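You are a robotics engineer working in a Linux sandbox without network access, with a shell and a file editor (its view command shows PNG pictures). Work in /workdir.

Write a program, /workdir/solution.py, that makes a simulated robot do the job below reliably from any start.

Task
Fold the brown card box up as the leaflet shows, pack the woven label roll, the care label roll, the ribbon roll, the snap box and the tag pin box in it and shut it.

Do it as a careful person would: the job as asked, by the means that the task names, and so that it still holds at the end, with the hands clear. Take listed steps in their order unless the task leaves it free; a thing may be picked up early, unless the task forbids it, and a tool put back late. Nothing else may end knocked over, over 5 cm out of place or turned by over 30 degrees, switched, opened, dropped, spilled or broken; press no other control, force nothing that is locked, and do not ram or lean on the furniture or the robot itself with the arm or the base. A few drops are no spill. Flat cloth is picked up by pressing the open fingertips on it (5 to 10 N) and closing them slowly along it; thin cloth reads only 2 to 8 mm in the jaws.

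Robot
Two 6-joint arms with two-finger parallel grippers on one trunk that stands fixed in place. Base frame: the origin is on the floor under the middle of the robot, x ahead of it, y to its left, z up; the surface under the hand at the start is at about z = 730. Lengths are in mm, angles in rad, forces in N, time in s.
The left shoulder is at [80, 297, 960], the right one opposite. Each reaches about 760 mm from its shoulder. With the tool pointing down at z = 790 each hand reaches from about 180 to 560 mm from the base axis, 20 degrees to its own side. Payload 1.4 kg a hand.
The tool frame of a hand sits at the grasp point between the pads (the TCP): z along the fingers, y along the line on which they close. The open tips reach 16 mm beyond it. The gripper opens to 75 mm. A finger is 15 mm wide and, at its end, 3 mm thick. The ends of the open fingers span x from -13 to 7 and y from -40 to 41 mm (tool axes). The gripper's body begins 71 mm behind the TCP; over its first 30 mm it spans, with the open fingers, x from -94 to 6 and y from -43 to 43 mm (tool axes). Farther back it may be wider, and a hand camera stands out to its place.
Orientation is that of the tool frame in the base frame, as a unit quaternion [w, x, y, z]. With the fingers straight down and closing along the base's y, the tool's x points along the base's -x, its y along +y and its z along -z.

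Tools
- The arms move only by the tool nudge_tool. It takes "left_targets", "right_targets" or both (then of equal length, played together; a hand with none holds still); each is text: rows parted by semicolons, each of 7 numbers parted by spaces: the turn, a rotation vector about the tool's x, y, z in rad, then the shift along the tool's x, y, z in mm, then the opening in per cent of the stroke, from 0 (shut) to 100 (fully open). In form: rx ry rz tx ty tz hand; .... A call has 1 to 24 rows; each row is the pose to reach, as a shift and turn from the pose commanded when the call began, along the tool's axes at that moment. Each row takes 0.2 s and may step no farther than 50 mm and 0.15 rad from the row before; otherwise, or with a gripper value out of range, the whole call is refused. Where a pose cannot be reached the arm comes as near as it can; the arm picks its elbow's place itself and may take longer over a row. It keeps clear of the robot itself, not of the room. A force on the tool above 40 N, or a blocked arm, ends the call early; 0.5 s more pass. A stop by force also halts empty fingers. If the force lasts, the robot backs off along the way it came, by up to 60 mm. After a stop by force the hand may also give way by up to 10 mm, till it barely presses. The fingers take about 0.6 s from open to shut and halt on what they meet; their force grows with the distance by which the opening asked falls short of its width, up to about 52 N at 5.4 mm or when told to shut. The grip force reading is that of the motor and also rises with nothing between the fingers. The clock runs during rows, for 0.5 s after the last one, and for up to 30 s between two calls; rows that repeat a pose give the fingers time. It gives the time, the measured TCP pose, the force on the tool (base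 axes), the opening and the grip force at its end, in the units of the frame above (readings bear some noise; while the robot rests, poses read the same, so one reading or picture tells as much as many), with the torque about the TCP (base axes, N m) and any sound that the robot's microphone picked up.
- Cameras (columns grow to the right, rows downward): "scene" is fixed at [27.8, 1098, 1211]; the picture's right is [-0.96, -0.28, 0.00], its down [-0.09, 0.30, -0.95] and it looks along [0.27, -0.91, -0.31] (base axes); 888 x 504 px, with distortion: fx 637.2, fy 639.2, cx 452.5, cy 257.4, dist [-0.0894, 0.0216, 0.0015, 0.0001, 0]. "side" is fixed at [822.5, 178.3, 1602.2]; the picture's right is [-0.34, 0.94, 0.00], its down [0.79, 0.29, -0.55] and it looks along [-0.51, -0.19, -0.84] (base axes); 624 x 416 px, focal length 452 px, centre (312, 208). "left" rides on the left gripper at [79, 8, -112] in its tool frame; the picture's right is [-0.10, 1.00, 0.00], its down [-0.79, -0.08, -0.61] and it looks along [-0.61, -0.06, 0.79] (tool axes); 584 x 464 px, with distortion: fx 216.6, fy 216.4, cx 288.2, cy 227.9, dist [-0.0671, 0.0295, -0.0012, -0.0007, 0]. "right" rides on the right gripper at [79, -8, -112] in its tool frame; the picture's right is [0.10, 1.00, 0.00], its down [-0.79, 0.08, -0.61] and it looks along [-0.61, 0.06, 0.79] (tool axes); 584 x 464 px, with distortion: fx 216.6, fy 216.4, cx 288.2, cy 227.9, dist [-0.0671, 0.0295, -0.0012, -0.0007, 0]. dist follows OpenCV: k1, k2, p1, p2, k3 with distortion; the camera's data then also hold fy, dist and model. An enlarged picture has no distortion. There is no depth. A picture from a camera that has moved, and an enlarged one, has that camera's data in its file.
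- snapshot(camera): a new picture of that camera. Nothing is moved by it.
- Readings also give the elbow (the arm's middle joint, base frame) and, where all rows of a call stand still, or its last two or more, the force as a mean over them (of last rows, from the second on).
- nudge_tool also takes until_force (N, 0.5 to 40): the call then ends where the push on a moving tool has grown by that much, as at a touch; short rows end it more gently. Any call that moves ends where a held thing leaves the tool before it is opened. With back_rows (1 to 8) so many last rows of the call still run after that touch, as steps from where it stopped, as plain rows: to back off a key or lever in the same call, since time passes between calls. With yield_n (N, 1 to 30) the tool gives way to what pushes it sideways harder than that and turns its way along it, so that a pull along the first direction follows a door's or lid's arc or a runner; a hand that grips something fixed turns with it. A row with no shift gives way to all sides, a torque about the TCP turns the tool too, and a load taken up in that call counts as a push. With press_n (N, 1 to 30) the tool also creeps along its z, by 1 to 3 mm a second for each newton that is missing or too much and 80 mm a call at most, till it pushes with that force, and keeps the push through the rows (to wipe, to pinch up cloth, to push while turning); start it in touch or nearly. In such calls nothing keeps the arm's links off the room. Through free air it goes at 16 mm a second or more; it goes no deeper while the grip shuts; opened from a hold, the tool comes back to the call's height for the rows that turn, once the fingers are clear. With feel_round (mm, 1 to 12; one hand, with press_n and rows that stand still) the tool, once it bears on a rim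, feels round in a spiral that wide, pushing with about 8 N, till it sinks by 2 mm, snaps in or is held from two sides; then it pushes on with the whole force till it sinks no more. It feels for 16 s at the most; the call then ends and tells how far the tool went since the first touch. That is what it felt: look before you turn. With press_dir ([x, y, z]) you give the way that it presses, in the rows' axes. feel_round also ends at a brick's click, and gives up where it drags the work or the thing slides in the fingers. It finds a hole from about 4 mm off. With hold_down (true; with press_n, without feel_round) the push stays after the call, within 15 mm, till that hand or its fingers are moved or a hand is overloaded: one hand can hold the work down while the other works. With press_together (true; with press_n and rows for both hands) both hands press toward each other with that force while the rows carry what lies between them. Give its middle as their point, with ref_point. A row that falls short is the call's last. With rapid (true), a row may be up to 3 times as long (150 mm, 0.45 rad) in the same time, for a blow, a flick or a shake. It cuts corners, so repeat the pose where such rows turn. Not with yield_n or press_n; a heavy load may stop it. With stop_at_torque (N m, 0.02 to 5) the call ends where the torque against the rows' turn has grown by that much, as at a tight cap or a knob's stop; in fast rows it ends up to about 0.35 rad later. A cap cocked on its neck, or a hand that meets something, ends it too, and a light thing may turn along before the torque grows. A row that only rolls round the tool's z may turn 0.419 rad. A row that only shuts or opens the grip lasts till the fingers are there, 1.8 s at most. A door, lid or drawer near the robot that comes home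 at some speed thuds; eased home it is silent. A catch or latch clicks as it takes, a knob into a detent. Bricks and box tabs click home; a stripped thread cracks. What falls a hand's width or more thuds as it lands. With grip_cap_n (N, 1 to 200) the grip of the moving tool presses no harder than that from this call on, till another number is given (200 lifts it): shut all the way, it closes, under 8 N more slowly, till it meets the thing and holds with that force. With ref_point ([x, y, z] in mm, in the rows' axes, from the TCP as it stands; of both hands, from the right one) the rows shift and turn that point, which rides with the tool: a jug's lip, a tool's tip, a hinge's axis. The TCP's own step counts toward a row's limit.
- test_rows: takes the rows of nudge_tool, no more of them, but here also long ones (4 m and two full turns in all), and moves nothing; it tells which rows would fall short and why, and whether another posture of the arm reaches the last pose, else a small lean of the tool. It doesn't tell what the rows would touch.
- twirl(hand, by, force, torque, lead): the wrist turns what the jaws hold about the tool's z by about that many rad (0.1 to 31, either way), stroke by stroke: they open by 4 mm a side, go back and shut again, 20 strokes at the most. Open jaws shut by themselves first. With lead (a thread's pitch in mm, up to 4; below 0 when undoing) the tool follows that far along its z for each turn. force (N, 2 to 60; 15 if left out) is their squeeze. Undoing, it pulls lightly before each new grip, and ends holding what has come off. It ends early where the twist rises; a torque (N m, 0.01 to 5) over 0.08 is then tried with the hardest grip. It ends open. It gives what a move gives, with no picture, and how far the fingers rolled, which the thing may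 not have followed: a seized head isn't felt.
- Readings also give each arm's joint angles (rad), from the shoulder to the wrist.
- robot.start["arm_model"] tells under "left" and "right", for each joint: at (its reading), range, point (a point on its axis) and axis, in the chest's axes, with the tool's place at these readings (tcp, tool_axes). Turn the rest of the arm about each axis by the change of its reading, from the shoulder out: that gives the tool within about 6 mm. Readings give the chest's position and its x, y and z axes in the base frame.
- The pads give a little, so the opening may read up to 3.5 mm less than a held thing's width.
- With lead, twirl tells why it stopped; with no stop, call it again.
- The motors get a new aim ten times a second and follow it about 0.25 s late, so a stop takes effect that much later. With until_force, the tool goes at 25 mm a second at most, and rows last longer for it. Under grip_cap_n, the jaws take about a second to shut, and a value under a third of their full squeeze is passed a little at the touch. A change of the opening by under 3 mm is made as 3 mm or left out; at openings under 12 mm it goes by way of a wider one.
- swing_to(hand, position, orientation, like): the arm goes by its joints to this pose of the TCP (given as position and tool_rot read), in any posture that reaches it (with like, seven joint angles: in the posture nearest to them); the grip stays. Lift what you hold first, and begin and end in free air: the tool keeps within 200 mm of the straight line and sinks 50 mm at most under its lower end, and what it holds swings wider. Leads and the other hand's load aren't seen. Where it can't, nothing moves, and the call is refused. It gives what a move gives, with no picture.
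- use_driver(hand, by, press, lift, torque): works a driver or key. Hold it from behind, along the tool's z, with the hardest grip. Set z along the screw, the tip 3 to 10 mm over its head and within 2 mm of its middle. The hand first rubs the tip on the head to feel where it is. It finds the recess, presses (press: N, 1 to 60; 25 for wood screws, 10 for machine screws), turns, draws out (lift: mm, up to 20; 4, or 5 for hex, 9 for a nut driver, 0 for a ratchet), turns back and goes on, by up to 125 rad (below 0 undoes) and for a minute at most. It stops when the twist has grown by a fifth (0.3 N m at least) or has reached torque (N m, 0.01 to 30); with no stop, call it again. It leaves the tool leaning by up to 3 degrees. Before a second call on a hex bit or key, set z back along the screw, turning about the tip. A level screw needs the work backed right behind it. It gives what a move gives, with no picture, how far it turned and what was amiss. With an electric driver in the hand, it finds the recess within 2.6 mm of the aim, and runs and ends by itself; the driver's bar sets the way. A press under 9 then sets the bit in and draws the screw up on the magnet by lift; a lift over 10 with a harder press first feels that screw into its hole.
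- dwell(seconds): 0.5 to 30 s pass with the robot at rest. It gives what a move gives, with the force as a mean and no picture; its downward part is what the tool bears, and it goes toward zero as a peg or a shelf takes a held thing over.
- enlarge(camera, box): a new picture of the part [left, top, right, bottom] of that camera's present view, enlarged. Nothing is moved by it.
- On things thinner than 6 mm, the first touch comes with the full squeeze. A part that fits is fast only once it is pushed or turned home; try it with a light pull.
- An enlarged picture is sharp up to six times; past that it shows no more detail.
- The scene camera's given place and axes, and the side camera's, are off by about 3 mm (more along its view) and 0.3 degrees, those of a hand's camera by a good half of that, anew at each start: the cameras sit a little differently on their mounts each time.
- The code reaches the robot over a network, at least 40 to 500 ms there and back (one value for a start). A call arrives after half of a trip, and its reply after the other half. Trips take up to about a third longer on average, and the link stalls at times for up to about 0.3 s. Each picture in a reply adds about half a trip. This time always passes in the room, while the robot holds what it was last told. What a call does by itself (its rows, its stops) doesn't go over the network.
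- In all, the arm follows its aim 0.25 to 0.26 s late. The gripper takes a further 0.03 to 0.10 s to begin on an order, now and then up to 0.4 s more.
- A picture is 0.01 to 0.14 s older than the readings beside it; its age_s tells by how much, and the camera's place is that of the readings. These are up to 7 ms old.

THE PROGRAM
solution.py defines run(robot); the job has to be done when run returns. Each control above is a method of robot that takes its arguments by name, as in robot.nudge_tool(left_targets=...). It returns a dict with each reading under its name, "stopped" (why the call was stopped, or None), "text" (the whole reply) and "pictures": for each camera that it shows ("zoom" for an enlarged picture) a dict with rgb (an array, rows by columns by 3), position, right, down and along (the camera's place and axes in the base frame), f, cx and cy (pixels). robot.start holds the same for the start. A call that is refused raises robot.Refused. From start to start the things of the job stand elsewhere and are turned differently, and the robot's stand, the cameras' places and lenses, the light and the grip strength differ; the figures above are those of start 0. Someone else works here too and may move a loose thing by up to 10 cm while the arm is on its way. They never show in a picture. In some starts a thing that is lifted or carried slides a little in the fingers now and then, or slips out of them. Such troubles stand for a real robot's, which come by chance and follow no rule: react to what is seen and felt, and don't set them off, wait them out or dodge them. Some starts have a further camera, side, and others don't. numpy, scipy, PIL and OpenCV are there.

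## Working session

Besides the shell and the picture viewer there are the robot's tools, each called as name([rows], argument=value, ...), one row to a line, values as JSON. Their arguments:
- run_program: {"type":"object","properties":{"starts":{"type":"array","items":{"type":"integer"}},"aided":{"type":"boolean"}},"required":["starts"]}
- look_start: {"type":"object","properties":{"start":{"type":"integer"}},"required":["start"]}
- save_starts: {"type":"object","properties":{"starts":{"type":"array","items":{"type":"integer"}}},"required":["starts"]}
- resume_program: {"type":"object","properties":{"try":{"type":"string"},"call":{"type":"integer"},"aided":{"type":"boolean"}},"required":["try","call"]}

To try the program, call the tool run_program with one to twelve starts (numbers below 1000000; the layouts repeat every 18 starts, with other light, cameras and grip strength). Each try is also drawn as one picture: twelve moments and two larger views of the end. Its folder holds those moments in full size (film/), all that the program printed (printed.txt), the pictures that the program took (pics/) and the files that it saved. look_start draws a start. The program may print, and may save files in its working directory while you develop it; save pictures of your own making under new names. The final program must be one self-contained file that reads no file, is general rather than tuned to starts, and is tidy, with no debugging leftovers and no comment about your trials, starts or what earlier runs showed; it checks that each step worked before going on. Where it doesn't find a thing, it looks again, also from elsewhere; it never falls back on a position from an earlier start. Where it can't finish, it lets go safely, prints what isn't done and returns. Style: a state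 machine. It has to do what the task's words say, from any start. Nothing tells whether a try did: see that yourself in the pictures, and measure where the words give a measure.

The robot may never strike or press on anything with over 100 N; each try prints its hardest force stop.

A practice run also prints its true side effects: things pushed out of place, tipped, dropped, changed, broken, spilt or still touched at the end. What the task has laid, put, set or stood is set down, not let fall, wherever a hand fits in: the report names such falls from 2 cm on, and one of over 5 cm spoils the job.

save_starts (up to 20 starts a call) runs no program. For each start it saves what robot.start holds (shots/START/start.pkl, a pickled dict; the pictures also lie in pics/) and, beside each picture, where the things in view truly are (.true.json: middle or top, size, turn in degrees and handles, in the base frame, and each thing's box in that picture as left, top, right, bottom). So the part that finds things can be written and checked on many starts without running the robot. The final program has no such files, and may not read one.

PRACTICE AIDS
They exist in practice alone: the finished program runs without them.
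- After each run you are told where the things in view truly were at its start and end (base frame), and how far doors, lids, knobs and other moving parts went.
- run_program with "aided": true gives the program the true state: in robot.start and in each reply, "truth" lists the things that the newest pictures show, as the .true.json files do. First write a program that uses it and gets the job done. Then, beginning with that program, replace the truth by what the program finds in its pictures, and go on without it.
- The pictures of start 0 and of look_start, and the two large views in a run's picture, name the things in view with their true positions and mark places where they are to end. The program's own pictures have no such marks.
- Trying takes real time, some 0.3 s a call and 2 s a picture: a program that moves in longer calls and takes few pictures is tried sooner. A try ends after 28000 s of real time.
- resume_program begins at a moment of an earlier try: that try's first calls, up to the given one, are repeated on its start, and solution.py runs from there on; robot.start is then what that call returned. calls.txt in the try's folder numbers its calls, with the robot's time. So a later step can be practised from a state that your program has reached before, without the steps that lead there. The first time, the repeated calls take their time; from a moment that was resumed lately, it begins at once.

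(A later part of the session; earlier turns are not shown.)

```bash
cd /workdir && cat dev/core.py
```

```text
import pickle,time,re
from vis import *
HANDS=('left','right');OTHER={'left':'right','right':'left'}
TABLE=730.0
HINGES=NAMES[1:]
FRICTION=np.array([7.3,6.5,6.5,14,13.5,13])*1e-3
LOADFRICTION=np.array([2.3,2.3,2.4,10,12,10])*1e-3
BIAS=np.array([0,-2,-4.5,0,1,1])*1e-3
STIFF=np.array([80,80,80,10,10,10.])
SAG=np.array([0,8,0,25,25,10])*1e-3
def unit(v): v=np.asarray(v,float); return v/np.linalg.norm(v)
class Belief:
    """Gaussian estimate of arm errors, camera errors, box pose and crease angles."""
    def __init__(s,start):
        blocks=[('stand',[.004,.015,.004,2,2,3],0),('scene',[.005]*3+[3]*3,0),('side',[.005]*3+[3]*3,0),('box',[100,100,1],0),('lift',[.002,.002,.3],0),('ang',[.3]*14,0)]
        for h in HANDS: blocks+=[('off'+h,[.012,.015,.015,.03,.035,.025],0),('mount'+h,[.003]*3+[1.5]*3,0),('slack'+h,[.002,.002,.002,.005,.005,.005],0)]
        s.ix={};sd=[]
        for n,d,_ in blocks: s.ix[n]=np.arange(len(sd),len(sd)+len(d));sd+=d
        s.sd0=np.array(sd,float);s.x=np.zeros(len(sd));s.P=np.diag(s.sd0**2)
        s.mount={h:inv(readT(start,h))@camT(start['pictures'][h]) for h in HANDS}
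        s.seen={h:None for h in HANDS}
    def reset(s,i,val,sd):
        i=np.atleast_1d(i);s.x[i]=val;s.P[i,:]=0;s.P[:,i]=0;s.P[i,i]=np.square(sd)
    def loosen(s,i,sd): i=np.atleast_1d(i);s.P[i,i]+=np.square(sd)
    def ai(s,n): return s.ix['ang'][HINGES.index(n)]
    def setang(s,n,a,sd): s.reset(s.ai(n),a,sd)
    def ang(s,x=None): return dict(zip(HINGES,(s.x if x is None else x)[s.ix['ang']]))
    def box(s,x=None,flat=True):
        x=s.x if x is None else x;b=x[s.ix['box']];T=T_(Rz(b[2]),[b[0],b[1],TABLE+1.5])
        if flat: return T
        l=x[s.ix['lift']];return T@T_(vr([l[0],l[1],0]),[0,0,l[2]])
    def stand(s,x): P=T_(p=[60,0,960]);return P@expT(x[s.ix['stand']])@inv(P)
    def dq(s,h,q,x,slack):
        T,P,A=chain(h,q);c=(P[4]+T[:3,3])/2
        return x[s.ix['off'+h]]+SAG*(np.cross(c-P,[0,0,-1.])*A).sum(1)/300+(x[s.ix['slack'+h]] if slack else 0)
    def hand(s,h,q,x=None,slack=False):
        x=s.x if x is None else x
        return s.stand(x)@fk(h,q+s.dq(h,q,x,slack))
    def motor(s,h,T):
        q=ik(h,inv(s.stand(s.x))@T)
        return None if q is None else q-s.dq(h,q,s.x,False)
    def cam(s,p,x=None):
        x=s.x if x is None else x;c=p['camera']
        if c in HANDS: return s.hand(c,p['q'],x,True)@s.mount[c]@expT(x[s.ix['mount'+c]])
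        return camT(p)@expT(x[s.ix[c]])
    def take(s,p,c):
        p=dict(p);p['camera']=c
        if c in HANDS:
            p['q']=ik(c,camT(p)@inv(s.mount[c]))
            if s.seen[c] is None or np.abs(p['q']-s.seen[c]).max()>.004:
                i=s.ix['slack'+c];s.reset(i,0,s.sd0[i])
            s.seen[c]=p['q']
        return p
    def view(s,p,x=None): return inv(s.cam(p,x))@s.box(x,False)
    def jacobian(s,p,x,k,P,n):
        V=s.view(p,x);ang=s.ang(x);F=frames(ang);Xb=place(F,k,P);X=app(V,Xb);u=proj(p,X)
        G=np.stack([((proj(p,X+.05*e)-u)*n).sum(1)/.05 for e in np.eye(3)],1)
        J=np.zeros((len(k),len(x)));c=p['camera'];Vi=inv(V);Gt=np.c_[np.cross(X,G),G]
        for b in ['box','lift']+(['stand','off'+c,'mount'+c,'slack'+c] if c in HANDS else [c]):
            for i in s.ix[b]:
                y=x.copy();y[i]+=1e-5;D=s.view(p,y)@Vi
                J[:,i]=Gt@np.r_[D[2,1],D[0,2],D[1,0],D[:3,3]]/1e-5
        Gb=G@V[:3,:3]
        for j,nm in enumerate(HINGES):
            m=np.isin(k,MOVES[nm])
            if m.any():
                _,pt,ax,_=PANELS[nm];a=F[nm][:3,:3]@np.r_[ax,0];o=app(F[nm],[*pt,0])
                J[m,s.ix['ang'][j]]=(np.cross(a,Xb[m]-o)*Gb[m]).sum(1)*np.pi/180
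        return u,J
    def fit(s,pics,Ls=(30,20,13,8,5,4,3),x0=None,commit=True):
        for p in pics: prep(p)
        x=(s.x if x0 is None else x0).copy();I0=np.linalg.inv(s.P);A=I0;good=tot=0
        for L in Ls:
            obs=[];tot=0
            for p in pics:
                k,P,u,nr,wt=silhouette(p,s.view(p,x),s.ang(x))
                if len(k)<6: continue
                d,ok,vis=search(p,u,nr,L);tot+=vis.sum()
                if ok.sum()>3: obs.append((p,k[ok],P[ok],nr[ok],(u+nr*d[:,None])[ok],wt[ok]))
            for it in range(2):
                A=I0.copy();g=I0@(x-s.x);good=0
                for p,k,P,n,tg,wt in obs:
                    u,J=s.jacobian(p,x,k,P,n);r=((u-tg)*n).sum(1);r0=r.copy();dx=np.zeros(len(x))
                    sc=max(.8,L/(2.5+2*it));w=wt/(1+(r/sc)**2)**2/(sc*sc*4)
                    A+=J.T@(J*w[:,None]);g+=J.T@(w*r);good+=(np.abs(r)<1.5).sum()
                x=x-np.linalg.solve(A,g)
        if commit: s.x=x;P=np.linalg.inv(A);s.P=(P+P.T)/2
        return good/max(tot,1),good,x
def _moves():
    M={}
    for n in NAMES:
        a=n
        while a!='floor': M.setdefault(a,[]).append(NAMES.index(n));a=PANELS[a][0]
    return M
MOVES=_moves()

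def gravity(h,q):
    T,P,A=chain(h,q);G=np.zeros(6)
    for c,m,n in zip([(P[1]+P[2])/2,(P[2]+P[3])/2,(P[3]+P[4])/2,app(T,[-30,0,-105])],(1.3,1.0,.45,.9),(2,3,4,6)):
        G[:n]+=(np.cross(c-P[:n],[0,0,-9.81*m])*A[:n]).sum(1)/1000
    return G
def wrench(f): return np.zeros(6) if f is None else np.r_[f,np.zeros(6-len(f))]
class Short(Exception): pass
class Rig:
    def __init__(s,robot,state=None):
        s.robot=robot;s.r=robot.start;s.log=[];s.doubt=set()
        if state is None:
            s.B=Belief(robot.start);s.cmd={h:readT(s.r,h) for h in HANDS};s.grip={h:100. for h in HANDS}
            s.sgn={h:np.zeros(6) for h in HANDS};s.des={h:s.q(h) for h in HANDS};s.push={h:np.zeros(3) for h in HANDS};s.n=0
        else: s.__dict__.update(state)
    def save(s,name):
        pickle.dump({k:v for k,v in s.__dict__.items() if k not in('robot','r','log')},open(name+'.pkl','wb'));print('SAVED',name,'call',s.n)
    def call(s,f,**k):
        s.n+=1;r=getattr(s.robot,f)(**k)
        if 'left_position' in r: s.r=r
        return r
    def q(s,h):
        q=ik(h,readT(s.r,h));q0=readq(s.r,h)
        return q if q is not None and np.abs(q-q0).max()<.004 else q0
    def pose(s,h): return s.B.hand(h,s.q(h))
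    def aim(s,h): return s.B.hand(h,s.des[h])
    def pic(s,c): return s.B.take(s.call('snapshot',camera=c)['pictures'][c],c)
    def zoom(s,c,box): return s.B.take(s.call('enlarge',camera=c,box=[int(v) for v in box])['pictures']['zoom'],c)
    def send(s,poses,grips,**kw):
        n=len(next(iter(poses.values())));rows={h:[] for h in poses};gs={h:[] for h in poses};prev={h:s.cmd[h] for h in poses}
        for i in range(n):
            m=1
            for h in poses:
                D=inv(prev[h])@poses[h][i];m=max(m,int(np.ceil(max(np.linalg.norm(D[:3,3])/49,np.linalg.norm(rv(D[:3,:3]))/.147))))
            for h in poses:
                rows[h]+=[interp(prev[h],poses[h][i],(j+1)/m) for j in range(m)];gs[h]+=[grips[h][i]]*m;prev[h]=poses[h][i]
        n=len(next(iter(rows.values())));nc=-(-n//24);cut=[round(n*i/nc) for i in range(nc+1)]
        for a,b in zip(cut,cut[1:]):
            r=s.call('nudge_tool',**{h+'_targets':rowtext(s.cmd[h],rows[h][a:b],gs[h][a:b]) for h in rows},**kw)
            for h in rows: s.cmd[h]=rows[h][b-1];s.grip[h]=gs[h][b-1]
            odd=[l for l in r['text'].split('\n') if not l.startswith(('stops so far','left_','right_','t:','chest','left joints','right joints'))]
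            if odd: print('   !',s.n,odd)
            if r['stopped'] and 'left the tool' in r['text']:
                i=a+int(re.search(r'in row (\d+)',r['text'])[1])-1
                for h in HANDS:
                    if h not in rows: rows[h]=[s.cmd[h]]*n;gs[h]=[s.grip[h]]*n
                    s.cmd[h]=readT(r,h)
                s.doubt=set(HANDS)
                return s.send({h:rows[h][i:] for h in rows},{h:gs[h][i:] for h in rows},**kw)
            if r['stopped']:
                for h in rows: print('   ',h,r[h+'_contact_force'],r[h+'_ft_torque'],'q',s.q(h).round(2).tolist(),'cmd',[ik(h,T).round(2).tolist() for T in rows[h][a:a+3]])
                s.doubt=set(HANDS)
                for h in HANDS: s.cmd[h]=readT(r,h);s.des[h]=s.q(h);s.push[h]=np.zeros(6);s.sgn[h]=np.zeros(6)
            if r['stopped'] or any('out of reach' in k for k in r): raise Short(str(odd))
        return r
    def resync(s,h):
        T=fk(h,s.des[h]);s.call('swing_to',hand=h,position=T[:3,3].tolist(),orientation=quat(T[:3,:3]),like=np.insert(s.des[h],2,0).tolist())
        s.cmd[h]=T;s.sgn[h]=np.zeros(6);s.doubt.discard(h);print('resync',h,(s.q(h)-s.des[h]).round(3).tolist())
    def command(s,h,q,push,most=.24):
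        w=wrench(push);J=jac(h,q);tau=J[:3].T@w[:3]/1000+J[3:].T@w[3:]
        tau*=min(1,most/max(1e-9,np.abs(tau/STIFF).max()))
        qc=q+(FRICTION+LOADFRICTION*np.abs(tau-gravity(h,q)))*s.sgn[h]+BIAS+tau/STIFF
        return fk(h,np.clip(qc,LO+.002,HI-.002))
    def play(s,paths,hold=0,**kw):
        """paths: hand -> list of (motor angles, push, grip)"""
        n=max(len(p) for p in paths.values())+hold;poses={};grips={}
        for h,p in paths.items():
            p=p+[p[-1]]*(n-len(p));poses[h]=[];grips[h]=[];prev=s.des[h]
            for i,(q,f,g) in enumerate(p):
                s.sgn[h]=np.clip(s.sgn[h]+(q-prev)/.003,-1,1);prev=q
                poses[h].append(s.command(h,q,f,.17 if i==n-1 else .26));grips[h].append(g)
            s.des[h]=prev;s.push[h]=f
        return s.send(poses,grips,**kw)
    def line(s,h,way,speed=150,turn=.6):
        """way: list of T or (T,push[,grip]); straight legs"""
        out=[];A=s.aim(h);f0=wrench(s.push[h]);g=s.grip[h]
        for w in way:
            w=w if isinstance(w,tuple) else (w,)
            T=w[0];f=wrench(w[1] if len(w)>1 else None);g=w[2] if len(w)>2 else g
            D=inv(A)@T;n=int(max(1,np.ceil(max(np.linalg.norm(D[:3,3])/speed*5,np.linalg.norm(rv(D[:3,:3]))/turn*5,np.linalg.norm(f-f0)/7)-1e-6)))
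            for i in range(n):
                q=s.B.motor(h,interp(A,T,(i+1)/n))
                if margin(q)<0: raise Short('%s unreachable %s %s'%(h,T[:3,3].round(),q))
                out.append((q,f0+(f-f0)*(i+1)/n,g))
            A=T;f0=f
        return out
    def move(s,h,way,speed=150,turn=.6,hold=0,**kw): return s.play({h:s.line(h,way,speed,turn)},hold,**kw)
    def joints(s,h,T,grip=None):
        q1=s.B.motor(h,T);q0=s.des[h]
        if margin(q1)<0: raise Short('%s unreachable %s %s'%(h,T[:3,3].round(),q1))
        D=inv(fk(h,q0))@fk(h,q1)
        n=int(np.ceil(max(1,np.abs(q1-q0).max()/.12,np.linalg.norm(D[:3,3])/40,np.linalg.norm(rv(D[:3,:3]))/.12)))
        return [(q0+(q1-q0)*(i+1)/n,np.zeros(3),s.grip[h] if grip is None else grip) for i in range(n)]
    def settle(s,h,tol=1.5,tries=3):
        extra=np.zeros(6)
        for i in range(tries):
            q=s.q(h);e=s.des[h]-q;err=np.linalg.norm(jac(h,q)[:3]@e)
            if err<tol: break
            sg=np.clip(e/.003,-1,1);extra=np.where(sg*s.sgn[h]>.5,extra+.8*e,0);s.sgn[h]=sg
            s.send({h:[s.command(h,s.des[h]+extra,s.push[h])]*2},{h:[s.grip[h]]*2})
        return np.linalg.norm((s.aim(h)-s.pose(h))[:3,3])
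def tool(tip,z,x):
    """pose with the fingertips at tip, pointing along z, tool x nearest to x"""
    z=unit(z);x=unit(np.asarray(x,float)-z*(z@np.asarray(x,float)));return T_(np.stack([x,np.cross(z,x),z],1),np.asarray(tip,float)-16*z)
def tip(T): return T[:3,3]+16*T[:3,2]
def truth(r):
    o={}
    for t in r.get('truth') or []:
        n=t['name']
        if n[15:] in TRUE: o[TRUE[n[15:]]]=t['now']
        elif n=='brown card box': o['box']=t['centre']+[t['yaw'],t['tilt']]
    return o
def initbox(g):
    T=boxT(g.robot.start['truth']);g.B.reset(g.B.ix['box'],[T[0,3],T[1,3],np.arctan2(T[1,0],T[0,0])],[3,3,.02])
```

```bash
cd /workdir && cat dev/ops.py
```

```text
from xp import *
from plan import *
PRESS=22
def inframe(H,p,z,n,w,sx):
    """pose whose one finger has its inner tip edge at p and its pad facing n"""
    z=unit(z);n=unit(np.asarray(n,float)-z*(z@np.asarray(n,float)));y=sx*n
    return H@T_(np.stack([np.cross(y,z),y,z],1),np.asarray(p,float)+n*w/2-16*z)
def lean(B,h,p,out,side,roll):
    """tool rotation at base point p: tilted out / sideways (tangents), rolled from the arm's natural roll"""
    r=unit(np.r_[p[0]-60,p[1]+SGN[h]*300,0]);t=np.cross(UP,r)
    return tool(p,out*r+side*t-UP,-np.cos(roll)*r-np.sin(roll)*t)
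def raised(T,d): T=T.copy();T[2,3]+=d;return T
def backed(T,d): return T@T_(p=[0,0,-d])
def key(way,w): return (way[0],w,way[1])
def holders(g,spots,obst,hands=HANDS,counter=np.zeros(3),z=1.5,sides=(-.25,0,.25,.5)):
    B=g.B;out={h:[] for h in HANDS}
    for h in hands:
        c=[]
        for p,o,sd,ro in product(spots,(0,.25,.5),SGN[h]*np.array(sides),(-1.3,-.65,0,.65,1.3)):
            T=lean(B,h,app(B.box(),[*p,z]),o,sd,ro);c.append((8*abs(o)+8*abs(sd)+abs(ro),[(T,0,at(T,tip(T),counter-PRESS*UP)),(T,0,at(T,tip(T),-PRESS*UP)),(raised(T,65),0)],T))
        out[h]=ranked(B,h,c,obst)
    return out
def clear(g,paths,obst):
    n=max(len(p) for p in paths.values());S={}
    for h in HANDS:
        p=paths.get(h) or [(g.des[h],0,g.grip[h])];S[h]=np.array([balls(h,q,gr*.75) for q,_,gr in p+p[-1:]*(n-len(p))])
        if h in paths:
            C=S[h]
            if shelfgap(C).min()<3 or (C[...,2]-RADII).min()<TABLE+20: return False
            if len(obst) and (cdist(C.reshape(-1,3),obst).min(1).reshape(C.shape[:2])-RADII).min()<5: return False
    return min(armgap([a],[b]) for a,b in zip(S['left'],S['right']))>15
def leg(h,qs,grip):
    out=[]
    for q0,q1 in zip(qs,qs[1:]):
        D=inv(fk(h,q0))@fk(h,q1);n=int(np.ceil(max(1,np.abs(q1-q0).max()/.13,np.linalg.norm(D[:3,3])/42,np.linalg.norm(rv(D[:3,:3]))/.13)))
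        out+=[(q0+(q1-q0)*(i+1)/n,np.zeros(3),grip) for i in range(n)]
    return out
PARK={h:ik(h,tool([290,-SGN[h]*340,950],[0,0,-1],[-1,0,0])) for h in HANDS}
def travel(g,goals):
    """goals: hand -> (pose or None for the parking place, grip)"""
    obst=standing(g.B);routes={}
    for h in sorted(g.doubt): g.resync(h)
    for h,(T,gr) in goals.items():
        q0=g.des[h];q1=PARK[h] if T is None else g.B.motor(h,T);R=[[q0,q1]]
        for z in (830,890,970):
            v=[ik(h,raised(fk(h,q),max(0,z-fk(h,q)[2,3]))) for q in (q0,q1)]
            v=[q for q in v if margin(q)>0];R.append([q0]+v+[q1])
        R+=[[q0,PARK[h],q1],[q0]+v[:1]+[PARK[h]]+v[-1:]+[q1]]
        routes[h]=[leg(h,r,gr) for r in R]
    hs=list(routes)
    for combo in sorted(product(*routes.values()),key=lambda c:max(map(len,c))):
        for wait in [None]+(hs if len(hs)>1 else []):
            p=dict(zip(hs,combo))
            if wait: p[wait]=[(g.des[wait],np.zeros(3),g.grip[wait])]*(len(p[OTHER[wait]])*2//3)+p[wait]
            if clear(g,p,obst): return g.play(p)
    print('   no clear route');return g.play({h:r[-1] for h,r in routes.items()})
def hold(g,h,T,counter=(0,0,0),F=PRESS):
    return [(raised(T,3),None,0),(T,None,0),(T,at(T,tip(T),np.array([0,0,-F])+counter),0)]
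def unhold(g,h):
    T=g.aim(h);return [(T,[0,0,-2]),raised(T,8),raised(T,65)]

def look(g,hs,moved=3,tag='look'):
    B=g.B;B.loosen(B.ix['box'],[moved,moved,moved/150]);i=B.ix['lift'];B.reset(i,0,B.sd0[i])
    for h in hs: g.move(h,[g.aim(h)])
    R=[g.call('snapshot',camera=h) for h in hs];q=B.fit([B.take(r['pictures'][h],h) for r,h in zip(R,hs)],Ls=(20,13,8,5,4,3))
    t=truth(R[-1]);b=B.x[B.ix['box']];a=B.ang()
    if 'box' in t: print(tag,'%.2f %d'%q[:2],'box err',(b[:2]-t['box'][:2]).round(1),round((np.degrees(b[2])-t['box'][3]+180)%360-180,1),{k:round(a[k]-v) for k,v in t.items() if k!='box' and abs(a[k]-v)>3})
def follow(g,h,steps,extra=None,tol=3,most=14,tries=3,speed=40,tag=''):
    """steps: lists of (pose, contact point, force, grip). After each list the force is corrected by the lag of the contact point."""
    extra=np.zeros(3) if extra is None else extra
    for n,step in enumerate(steps):
        for i in range(tries if n==len(steps)-1 else 2):
            def force(f): f=f+extra;hz=np.hypot(*f[:2]);return np.r_[f[:2]*min(1,most/max(hz,1e-6)),np.clip(f[2],-24,10)]
            g.move(h,[(T,at(T,p,force(f)),gr) for T,p,f,gr in (step if i==0 else step[-1:])],speed=speed)
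            T,p,f,gr=step[-1];e=p-app(g.pose(h)@inv(T),p);q=g.q(h);_,P,A=chain(h,q);J=np.cross(A,p-P).T
            extra=force(f)-f+.8*np.linalg.solve(J/STIFF@J.T/1000,np.clip(e,-18,18));show(g,h,'%s%d.%d e%s F%s'%(tag,n,i,e.round(),force(f).round(1)))
            if np.linalg.norm(e)<(tol if n==len(steps)-1 else 9): break
    return e,extra
def approach(g,h,T,grip,k=None,Tk=None,up=55):
    travel(g,{h:(raised(T,up),grip),OTHER[h]:(None if k is None else raised(Tk,65),0)})
CREASE={'sideL':(45.2,127,(-25,0,25),158),'sideR':(45.2,127,(-25,0,25),158),'wingL':(36.5,110,None,165),'wingR':(36.5,110,None,165),'flap':(36.7,174,(-55,-25,0,25,55),165)}
def crease(g,name,hands=HANDS,spots=None):
    B=g.B;H=hinge(g,name);L,length,along,final=CREASE[name];lift=2*length/L;d=min(26,68-L);r=L-10
    if along is None: along=[np.sign(H[:3,1]@B.box()[:3,1])*s for s in(-2,13,28)]
    pinch=lift/.7*1.8;shove=pinch*.25;pivot=8 if name=='flap' else 12
    def anchor(c,t,w,f=0,gr=0,z=1.5,sh=0):
        s,lat,sx=c;t=np.radians(t);z+=6*abs(lat);T=inframe(H,[-d,s,z],[np.sin(t),lat,-np.cos(t)],[1,0,0],w,sx)
        F=H[:3,:3]@[-shove*(gr==0)*(f>0),0,-f]
        return (T,at(T,app(H,[-d+sh*w,s+6*np.sign(lat),0]),F),gr)
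    def spot(c,x,z,f=0,fz=0):
        s,lat,sx=c;return inframe(H,[x,s,z+6*abs(lat)],[-.12,lat,-1],[-1,0,0],75,-sx),app(H,[x,s,z]),H[:3,:3]@[-f,0,fz],100
    def loaded(T,p,f,gr): return (T,at(T,p,f),gr)
    push=lambda *a:loaded(*spot(*a))
    def arc(c,a):
        a=np.radians(a);co,si=np.cos(a),np.sin(a)
        if a<np.pi/2: return spot(c,L*co+1.5*si,min(L*si-8,r),lift*(1.15-.2*si),.36*lift*co)
        return spot(c,r*co+1.5*si,r*si-1.5*co,lift*.95*si,lift*1.1*co)
    obst=standing(B);work=[]
    for h in hands:
        work+=ranked(B,h,[(110*c[1]**2+abs(c[0])/20,[key(anchor(c,-2,75,PRESS,sh=.2),75),key(anchor(c,12,62,PRESS),62),key(push(c,L,0,lift),75),key(loaded(*arc(c,100)),75),key(loaded(*arc(c,final)),75),(push(c,10,85)[0],75)],c) for c in product(along,(-.45,-.3,-.15,0,.15,.3,.45),(1,-1))],obst,2)
    work.sort(key=lambda o:-o[0])
    if spots is None: spots=[app(inv(B.box())@H,[-x,y,0])[:2] for x in(95,135) for y in(-48,48)] if name!='flap' else [(x,y) for x in(-55,0,55) for y in (130,160)]
    sc,w,o,gap=pair(work,holders(g,spots,obst,[OTHER[h] for h in hands],H[:3,0]*lift*.5));h,c,k,Th=w[2],w[3],o[2],o[3]
    print(name,h,c,'score %.0f %.0f gap %.0f'%(w[4],o[4],gap),app(inv(B.box()),tip(Th)).round(),Th[:3,2].round(2))
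    approach(g,h,anchor(c,-2.3,75)[0],100);look(g,[h]);H=hinge(g,name)
    g.move(h,[anchor(c,-2.3,75,gr=100,z=10)],speed=80)
    g.move(h,[anchor(c,-2.3,75,gr=100)]+[anchor(c,-2.3,75,PRESS,100,sh=.4)]*2+[anchor(c,-2.3,d+L,PRESS,sh=.25)]*5,speed=40,grip_cap_n=pinch)
    w=g.r[h+'_gripper_width'];d=float(np.clip(w-L,15,38))
    way=[anchor(c,t,d+L-t/5,PRESS) for t in np.linspace(-2.3,pivot,7)[1:]];f=way[-1]
    g.move(h,way+[f],turn=.3,speed=60);show(g,h,'pivot')
    g.move(h,[(f[0],f[1],100),(f[0],f[1]/2,100),anchor(c,pivot,75,5,100),anchor(c,pivot,75,0,100,z=10),push(c,L+10,16)],turn=.3,speed=60)
    travel(g,{k:(raised(Th,65),0)})
    g.play({h:g.line(h,[push(c,L+8,6),push(c,L+8,0,0,-1)],speed=50),k:g.line(k,hold(g,k,Th),speed=80)},hold=1)
    way=[push(c,L,0,lift*1.1)]+[loaded(*arc(c,a)) for a in range(15,76,5)]
    g.play({h:g.line(h,way,speed=30),k:g.line(k,[hold(g,k,Th,H[:3,0]*lift*.5)[-1]])});show(g,h,'pushed')
    marks=[75,95,115,final] if final<140 else [75,95,120,145,final]
    follow(g,h,[[arc(c,a) for a in np.linspace(a0,a1,4)[1:]] for a0,a1 in zip(marks,marks[1:])])
    if final>140: g.move(h,[push(c,-r,5,0,-2.2*lift)],hold=4)
    else: g.move(h,[(g.aim(h),g.push[h])],hold=4)
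    show(g,h,'held')
    g.move(h,[push(c,-r*.6,r),push(c,0,L+8),push(c,10,L+14),push(c,10,85)],speed=80);g.move(k,unhold(g,k))
    B.setang(name,.6*(final-12),6);show(g,h,'rest')

def fingerhull(depth):
    return np.array([[x,y*(2+.14*dd),-dd] for dd in (0,depth) for x in (6,-6-.85*dd) for y in (1,-1)])
def ear(g,name,hands=HANDS,final=140):
    B=g.B;H=hinge(g,name);r=38 if 'F' in name else 33
    def spot(R,a,f=0,gap=0):
        a=np.radians(a);d=H[:3,:3]@[np.cos(a),0,np.sin(a)];n=H[:3,:3]@[-np.sin(a),0,np.cos(a)]
        p=H[:3,3]+r*d-n*((fingerhull(20)@R.T@n).max()+1.5+gap);T=T_(R,p-16*R[:,2])
        return T,p,n*f,0
    def P(*a,**k): T,p,f,gr=spot(*a,**k);return (T,at(T,p,f),gr)
    obst=standing(B,skip=[name]);work=[];mid=app(H,[25,0,25])
    for h in hands:
        c=[]
        for o,sd,ro in product((0,.25,.5),(-.3,0,.3),(-1.6,-1.1,-.55,0,.55,1.1,1.6)):
            R=lean(B,h,mid,o,sd,ro)[:3,:3];slope=max(0,-(R[:,0]@H[:3,2]),R[:,0]@H[:3,0])
            c.append((10*o+10*abs(sd)+8*slope,[(P(R,0,gap=10)[0],0),(P(R,70)[0],0),key(P(R,final,2.5),0),(raised(P(R,0,gap=10)[0],55),0)],R))
        work+=ranked(B,h,c,obst)
    work.sort(key=lambda o:-o[0]);sx=1 if name[-1]=='R' else -1;sy=-1 if 'F' in name else 1
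    sc,w,o,gap=pair(work,holders(g,[(-sx*x,-sy*y) for x in(0,40) for y in(0,35)],standing(B),[OTHER[h] for h in hands]));h,R,k,Th=w[2],w[3],o[2],o[3]
    print(name,h,R[:,0].round(2),R[:,2].round(2),'score %.0f %.0f gap %.0f'%(w[4],o[4],gap),app(inv(B.box()),tip(Th)).round(),Th[:3,2].round(2))
    approach(g,h,P(R,0,gap=10)[0],0,k,Th);look(g,[h]);H=hinge(g,name)
    g.play({h:g.line(h,[P(R,0,gap=10)],speed=80),k:g.line(k,hold(g,k,Th),speed=80)})
    follow(g,h,[[spot(R,a,2) for a in np.linspace(a0,a1,n)] for a0,a1,n in ((0,100,10),(110,final,4))],tol=5,speed=50,most=6)
    T=P(R,60)[0];g.move(h,[P(R,115,1),P(R,90),T,raised(T,55)],speed=80);g.move(k,unhold(g,k))
    B.setang(name,.6*(final-12),8);show(g,h,'rest')

def front(g,hands=HANDS):
    B=g.B;H=hinge(g,'front');R=95.5
    def spot(c,x,z,f=0,fz=0,w=0,t=-8):
        s,lat,sx=c;t=np.radians(t)
        return inframe(H,[x,s,z+6*abs(lat)],[np.sin(t),lat,-np.cos(t)],[1,0,0],w,sx),app(H,[x,s,z]),H[:3,:3]@[-f,0,fz],w/.75
    def loaded(T,p,f,gr): return (T,at(T,p,f),gr)
    push=lambda *a,**k:loaded(*spot(*a,**k))
    def rise(c,a):
        f=np.interp(a,[0,20,45,90],[8,8,5.5,4.5]);fz=np.interp(a,[0,8,20,35],[0,1.5,1,0]);dz=np.interp(a,[15,50],[0,10]);a=np.radians(a)
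        return spot(c,R*np.cos(a)+2,R*np.sin(a)-dz,f,fz)
    def over(c,b,w=0):
        t=np.interp(b,[90,180],[-8,0]);b=np.radians(b);return spot(c,-2+37*np.cos(b)+3*np.sin(b),48+37*np.sin(b),8*np.sin(b),9*np.cos(b),w,t)
    obst=standing(B);work=[]
    for h in hands:
        work+=ranked(B,h,[(110*c[1]**2+abs(c[0])/20,[key(push(c,R,0,8),0),key(loaded(*over(c,100)),0),key(push(c,-36,20,2,-18,38,0),38)],c) for c in product((-20,0,20),(-.3,-.15,0,.15,.3),(1,-1))],obst)
    work.sort(key=lambda o:-o[0])
    sc,w,o,gap=pair(work,holders(g,[(x,y) for x in(-40,0,40) for y in(15,40)],obst,[OTHER[h] for h in hands],H[:3,0]*4));h,c,k,Th=w[2],w[3],o[2],o[3]
    print('front',h,c,'score %.0f %.0f gap %.0f'%(w[4],o[4],gap),app(inv(B.box()),tip(Th)).round(),Th[:3,2].round(2))
    approach(g,h,push(c,R+10,0)[0],0,k,Th);look(g,[h]);H=hinge(g,'front')
    g.play({h:g.line(h,[push(c,R+10,8),push(c,R+10,0,0,-2)],speed=60),k:g.line(k,hold(g,k,Th),speed=80)},hold=1)
    g.play({h:g.line(h,[push(c,R+2,0,4,-2),push(c,R+2,0,8,-1)],speed=30),k:g.line(k,[hold(g,k,Th,H[:3,0]*4)[-1]])},hold=1);show(g,h,'touch')
    for a0,a1 in((0,9),(9,18),(18,36),(36,60),(60,84)):
        g.move(h,[loaded(*rise(c,a)) for a in np.arange(a0+3,a1+1,3)],speed=30);t=show(g,h,'rise%d'%a1)
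    if t['front']<30: return
    e,ex=follow(g,h,[[over(c,b) for b in bs] for bs in((95,105,115),(125,135,145))],tries=2,tol=6,tag='over')
    e,ex=follow(g,h,[[over(c,145,w) for w in(15,30,45)]+[over(c,b,45) for b in(160,170,180)]],ex,tries=2,tol=6,tag='flat')
    e,ex=follow(g,h,[[spot(c,-37,38,1,-12,40,0)],[spot(c,-34,28,1,-13,37,0),spot(c,-32,18,1,-14,35,0)]],ex*[0,0,1],tol=5,most=5,tag='down')
    g.move(h,[push(c,-32+x,16,2,-12,35-x,0) for x in(6,12,18,24)]+[(push(c,-8,15,2,-8,10,0)[:2])+(0,)]*4,grip_cap_n=200);show(g,h,'shut')
    g.move(h,[push(c,-18,15,0,0,30,0)]*3+[push(c,-18,90,0,0,30,0)],speed=80);g.move(k,unhold(g,k));show(g,h,'rest')
```

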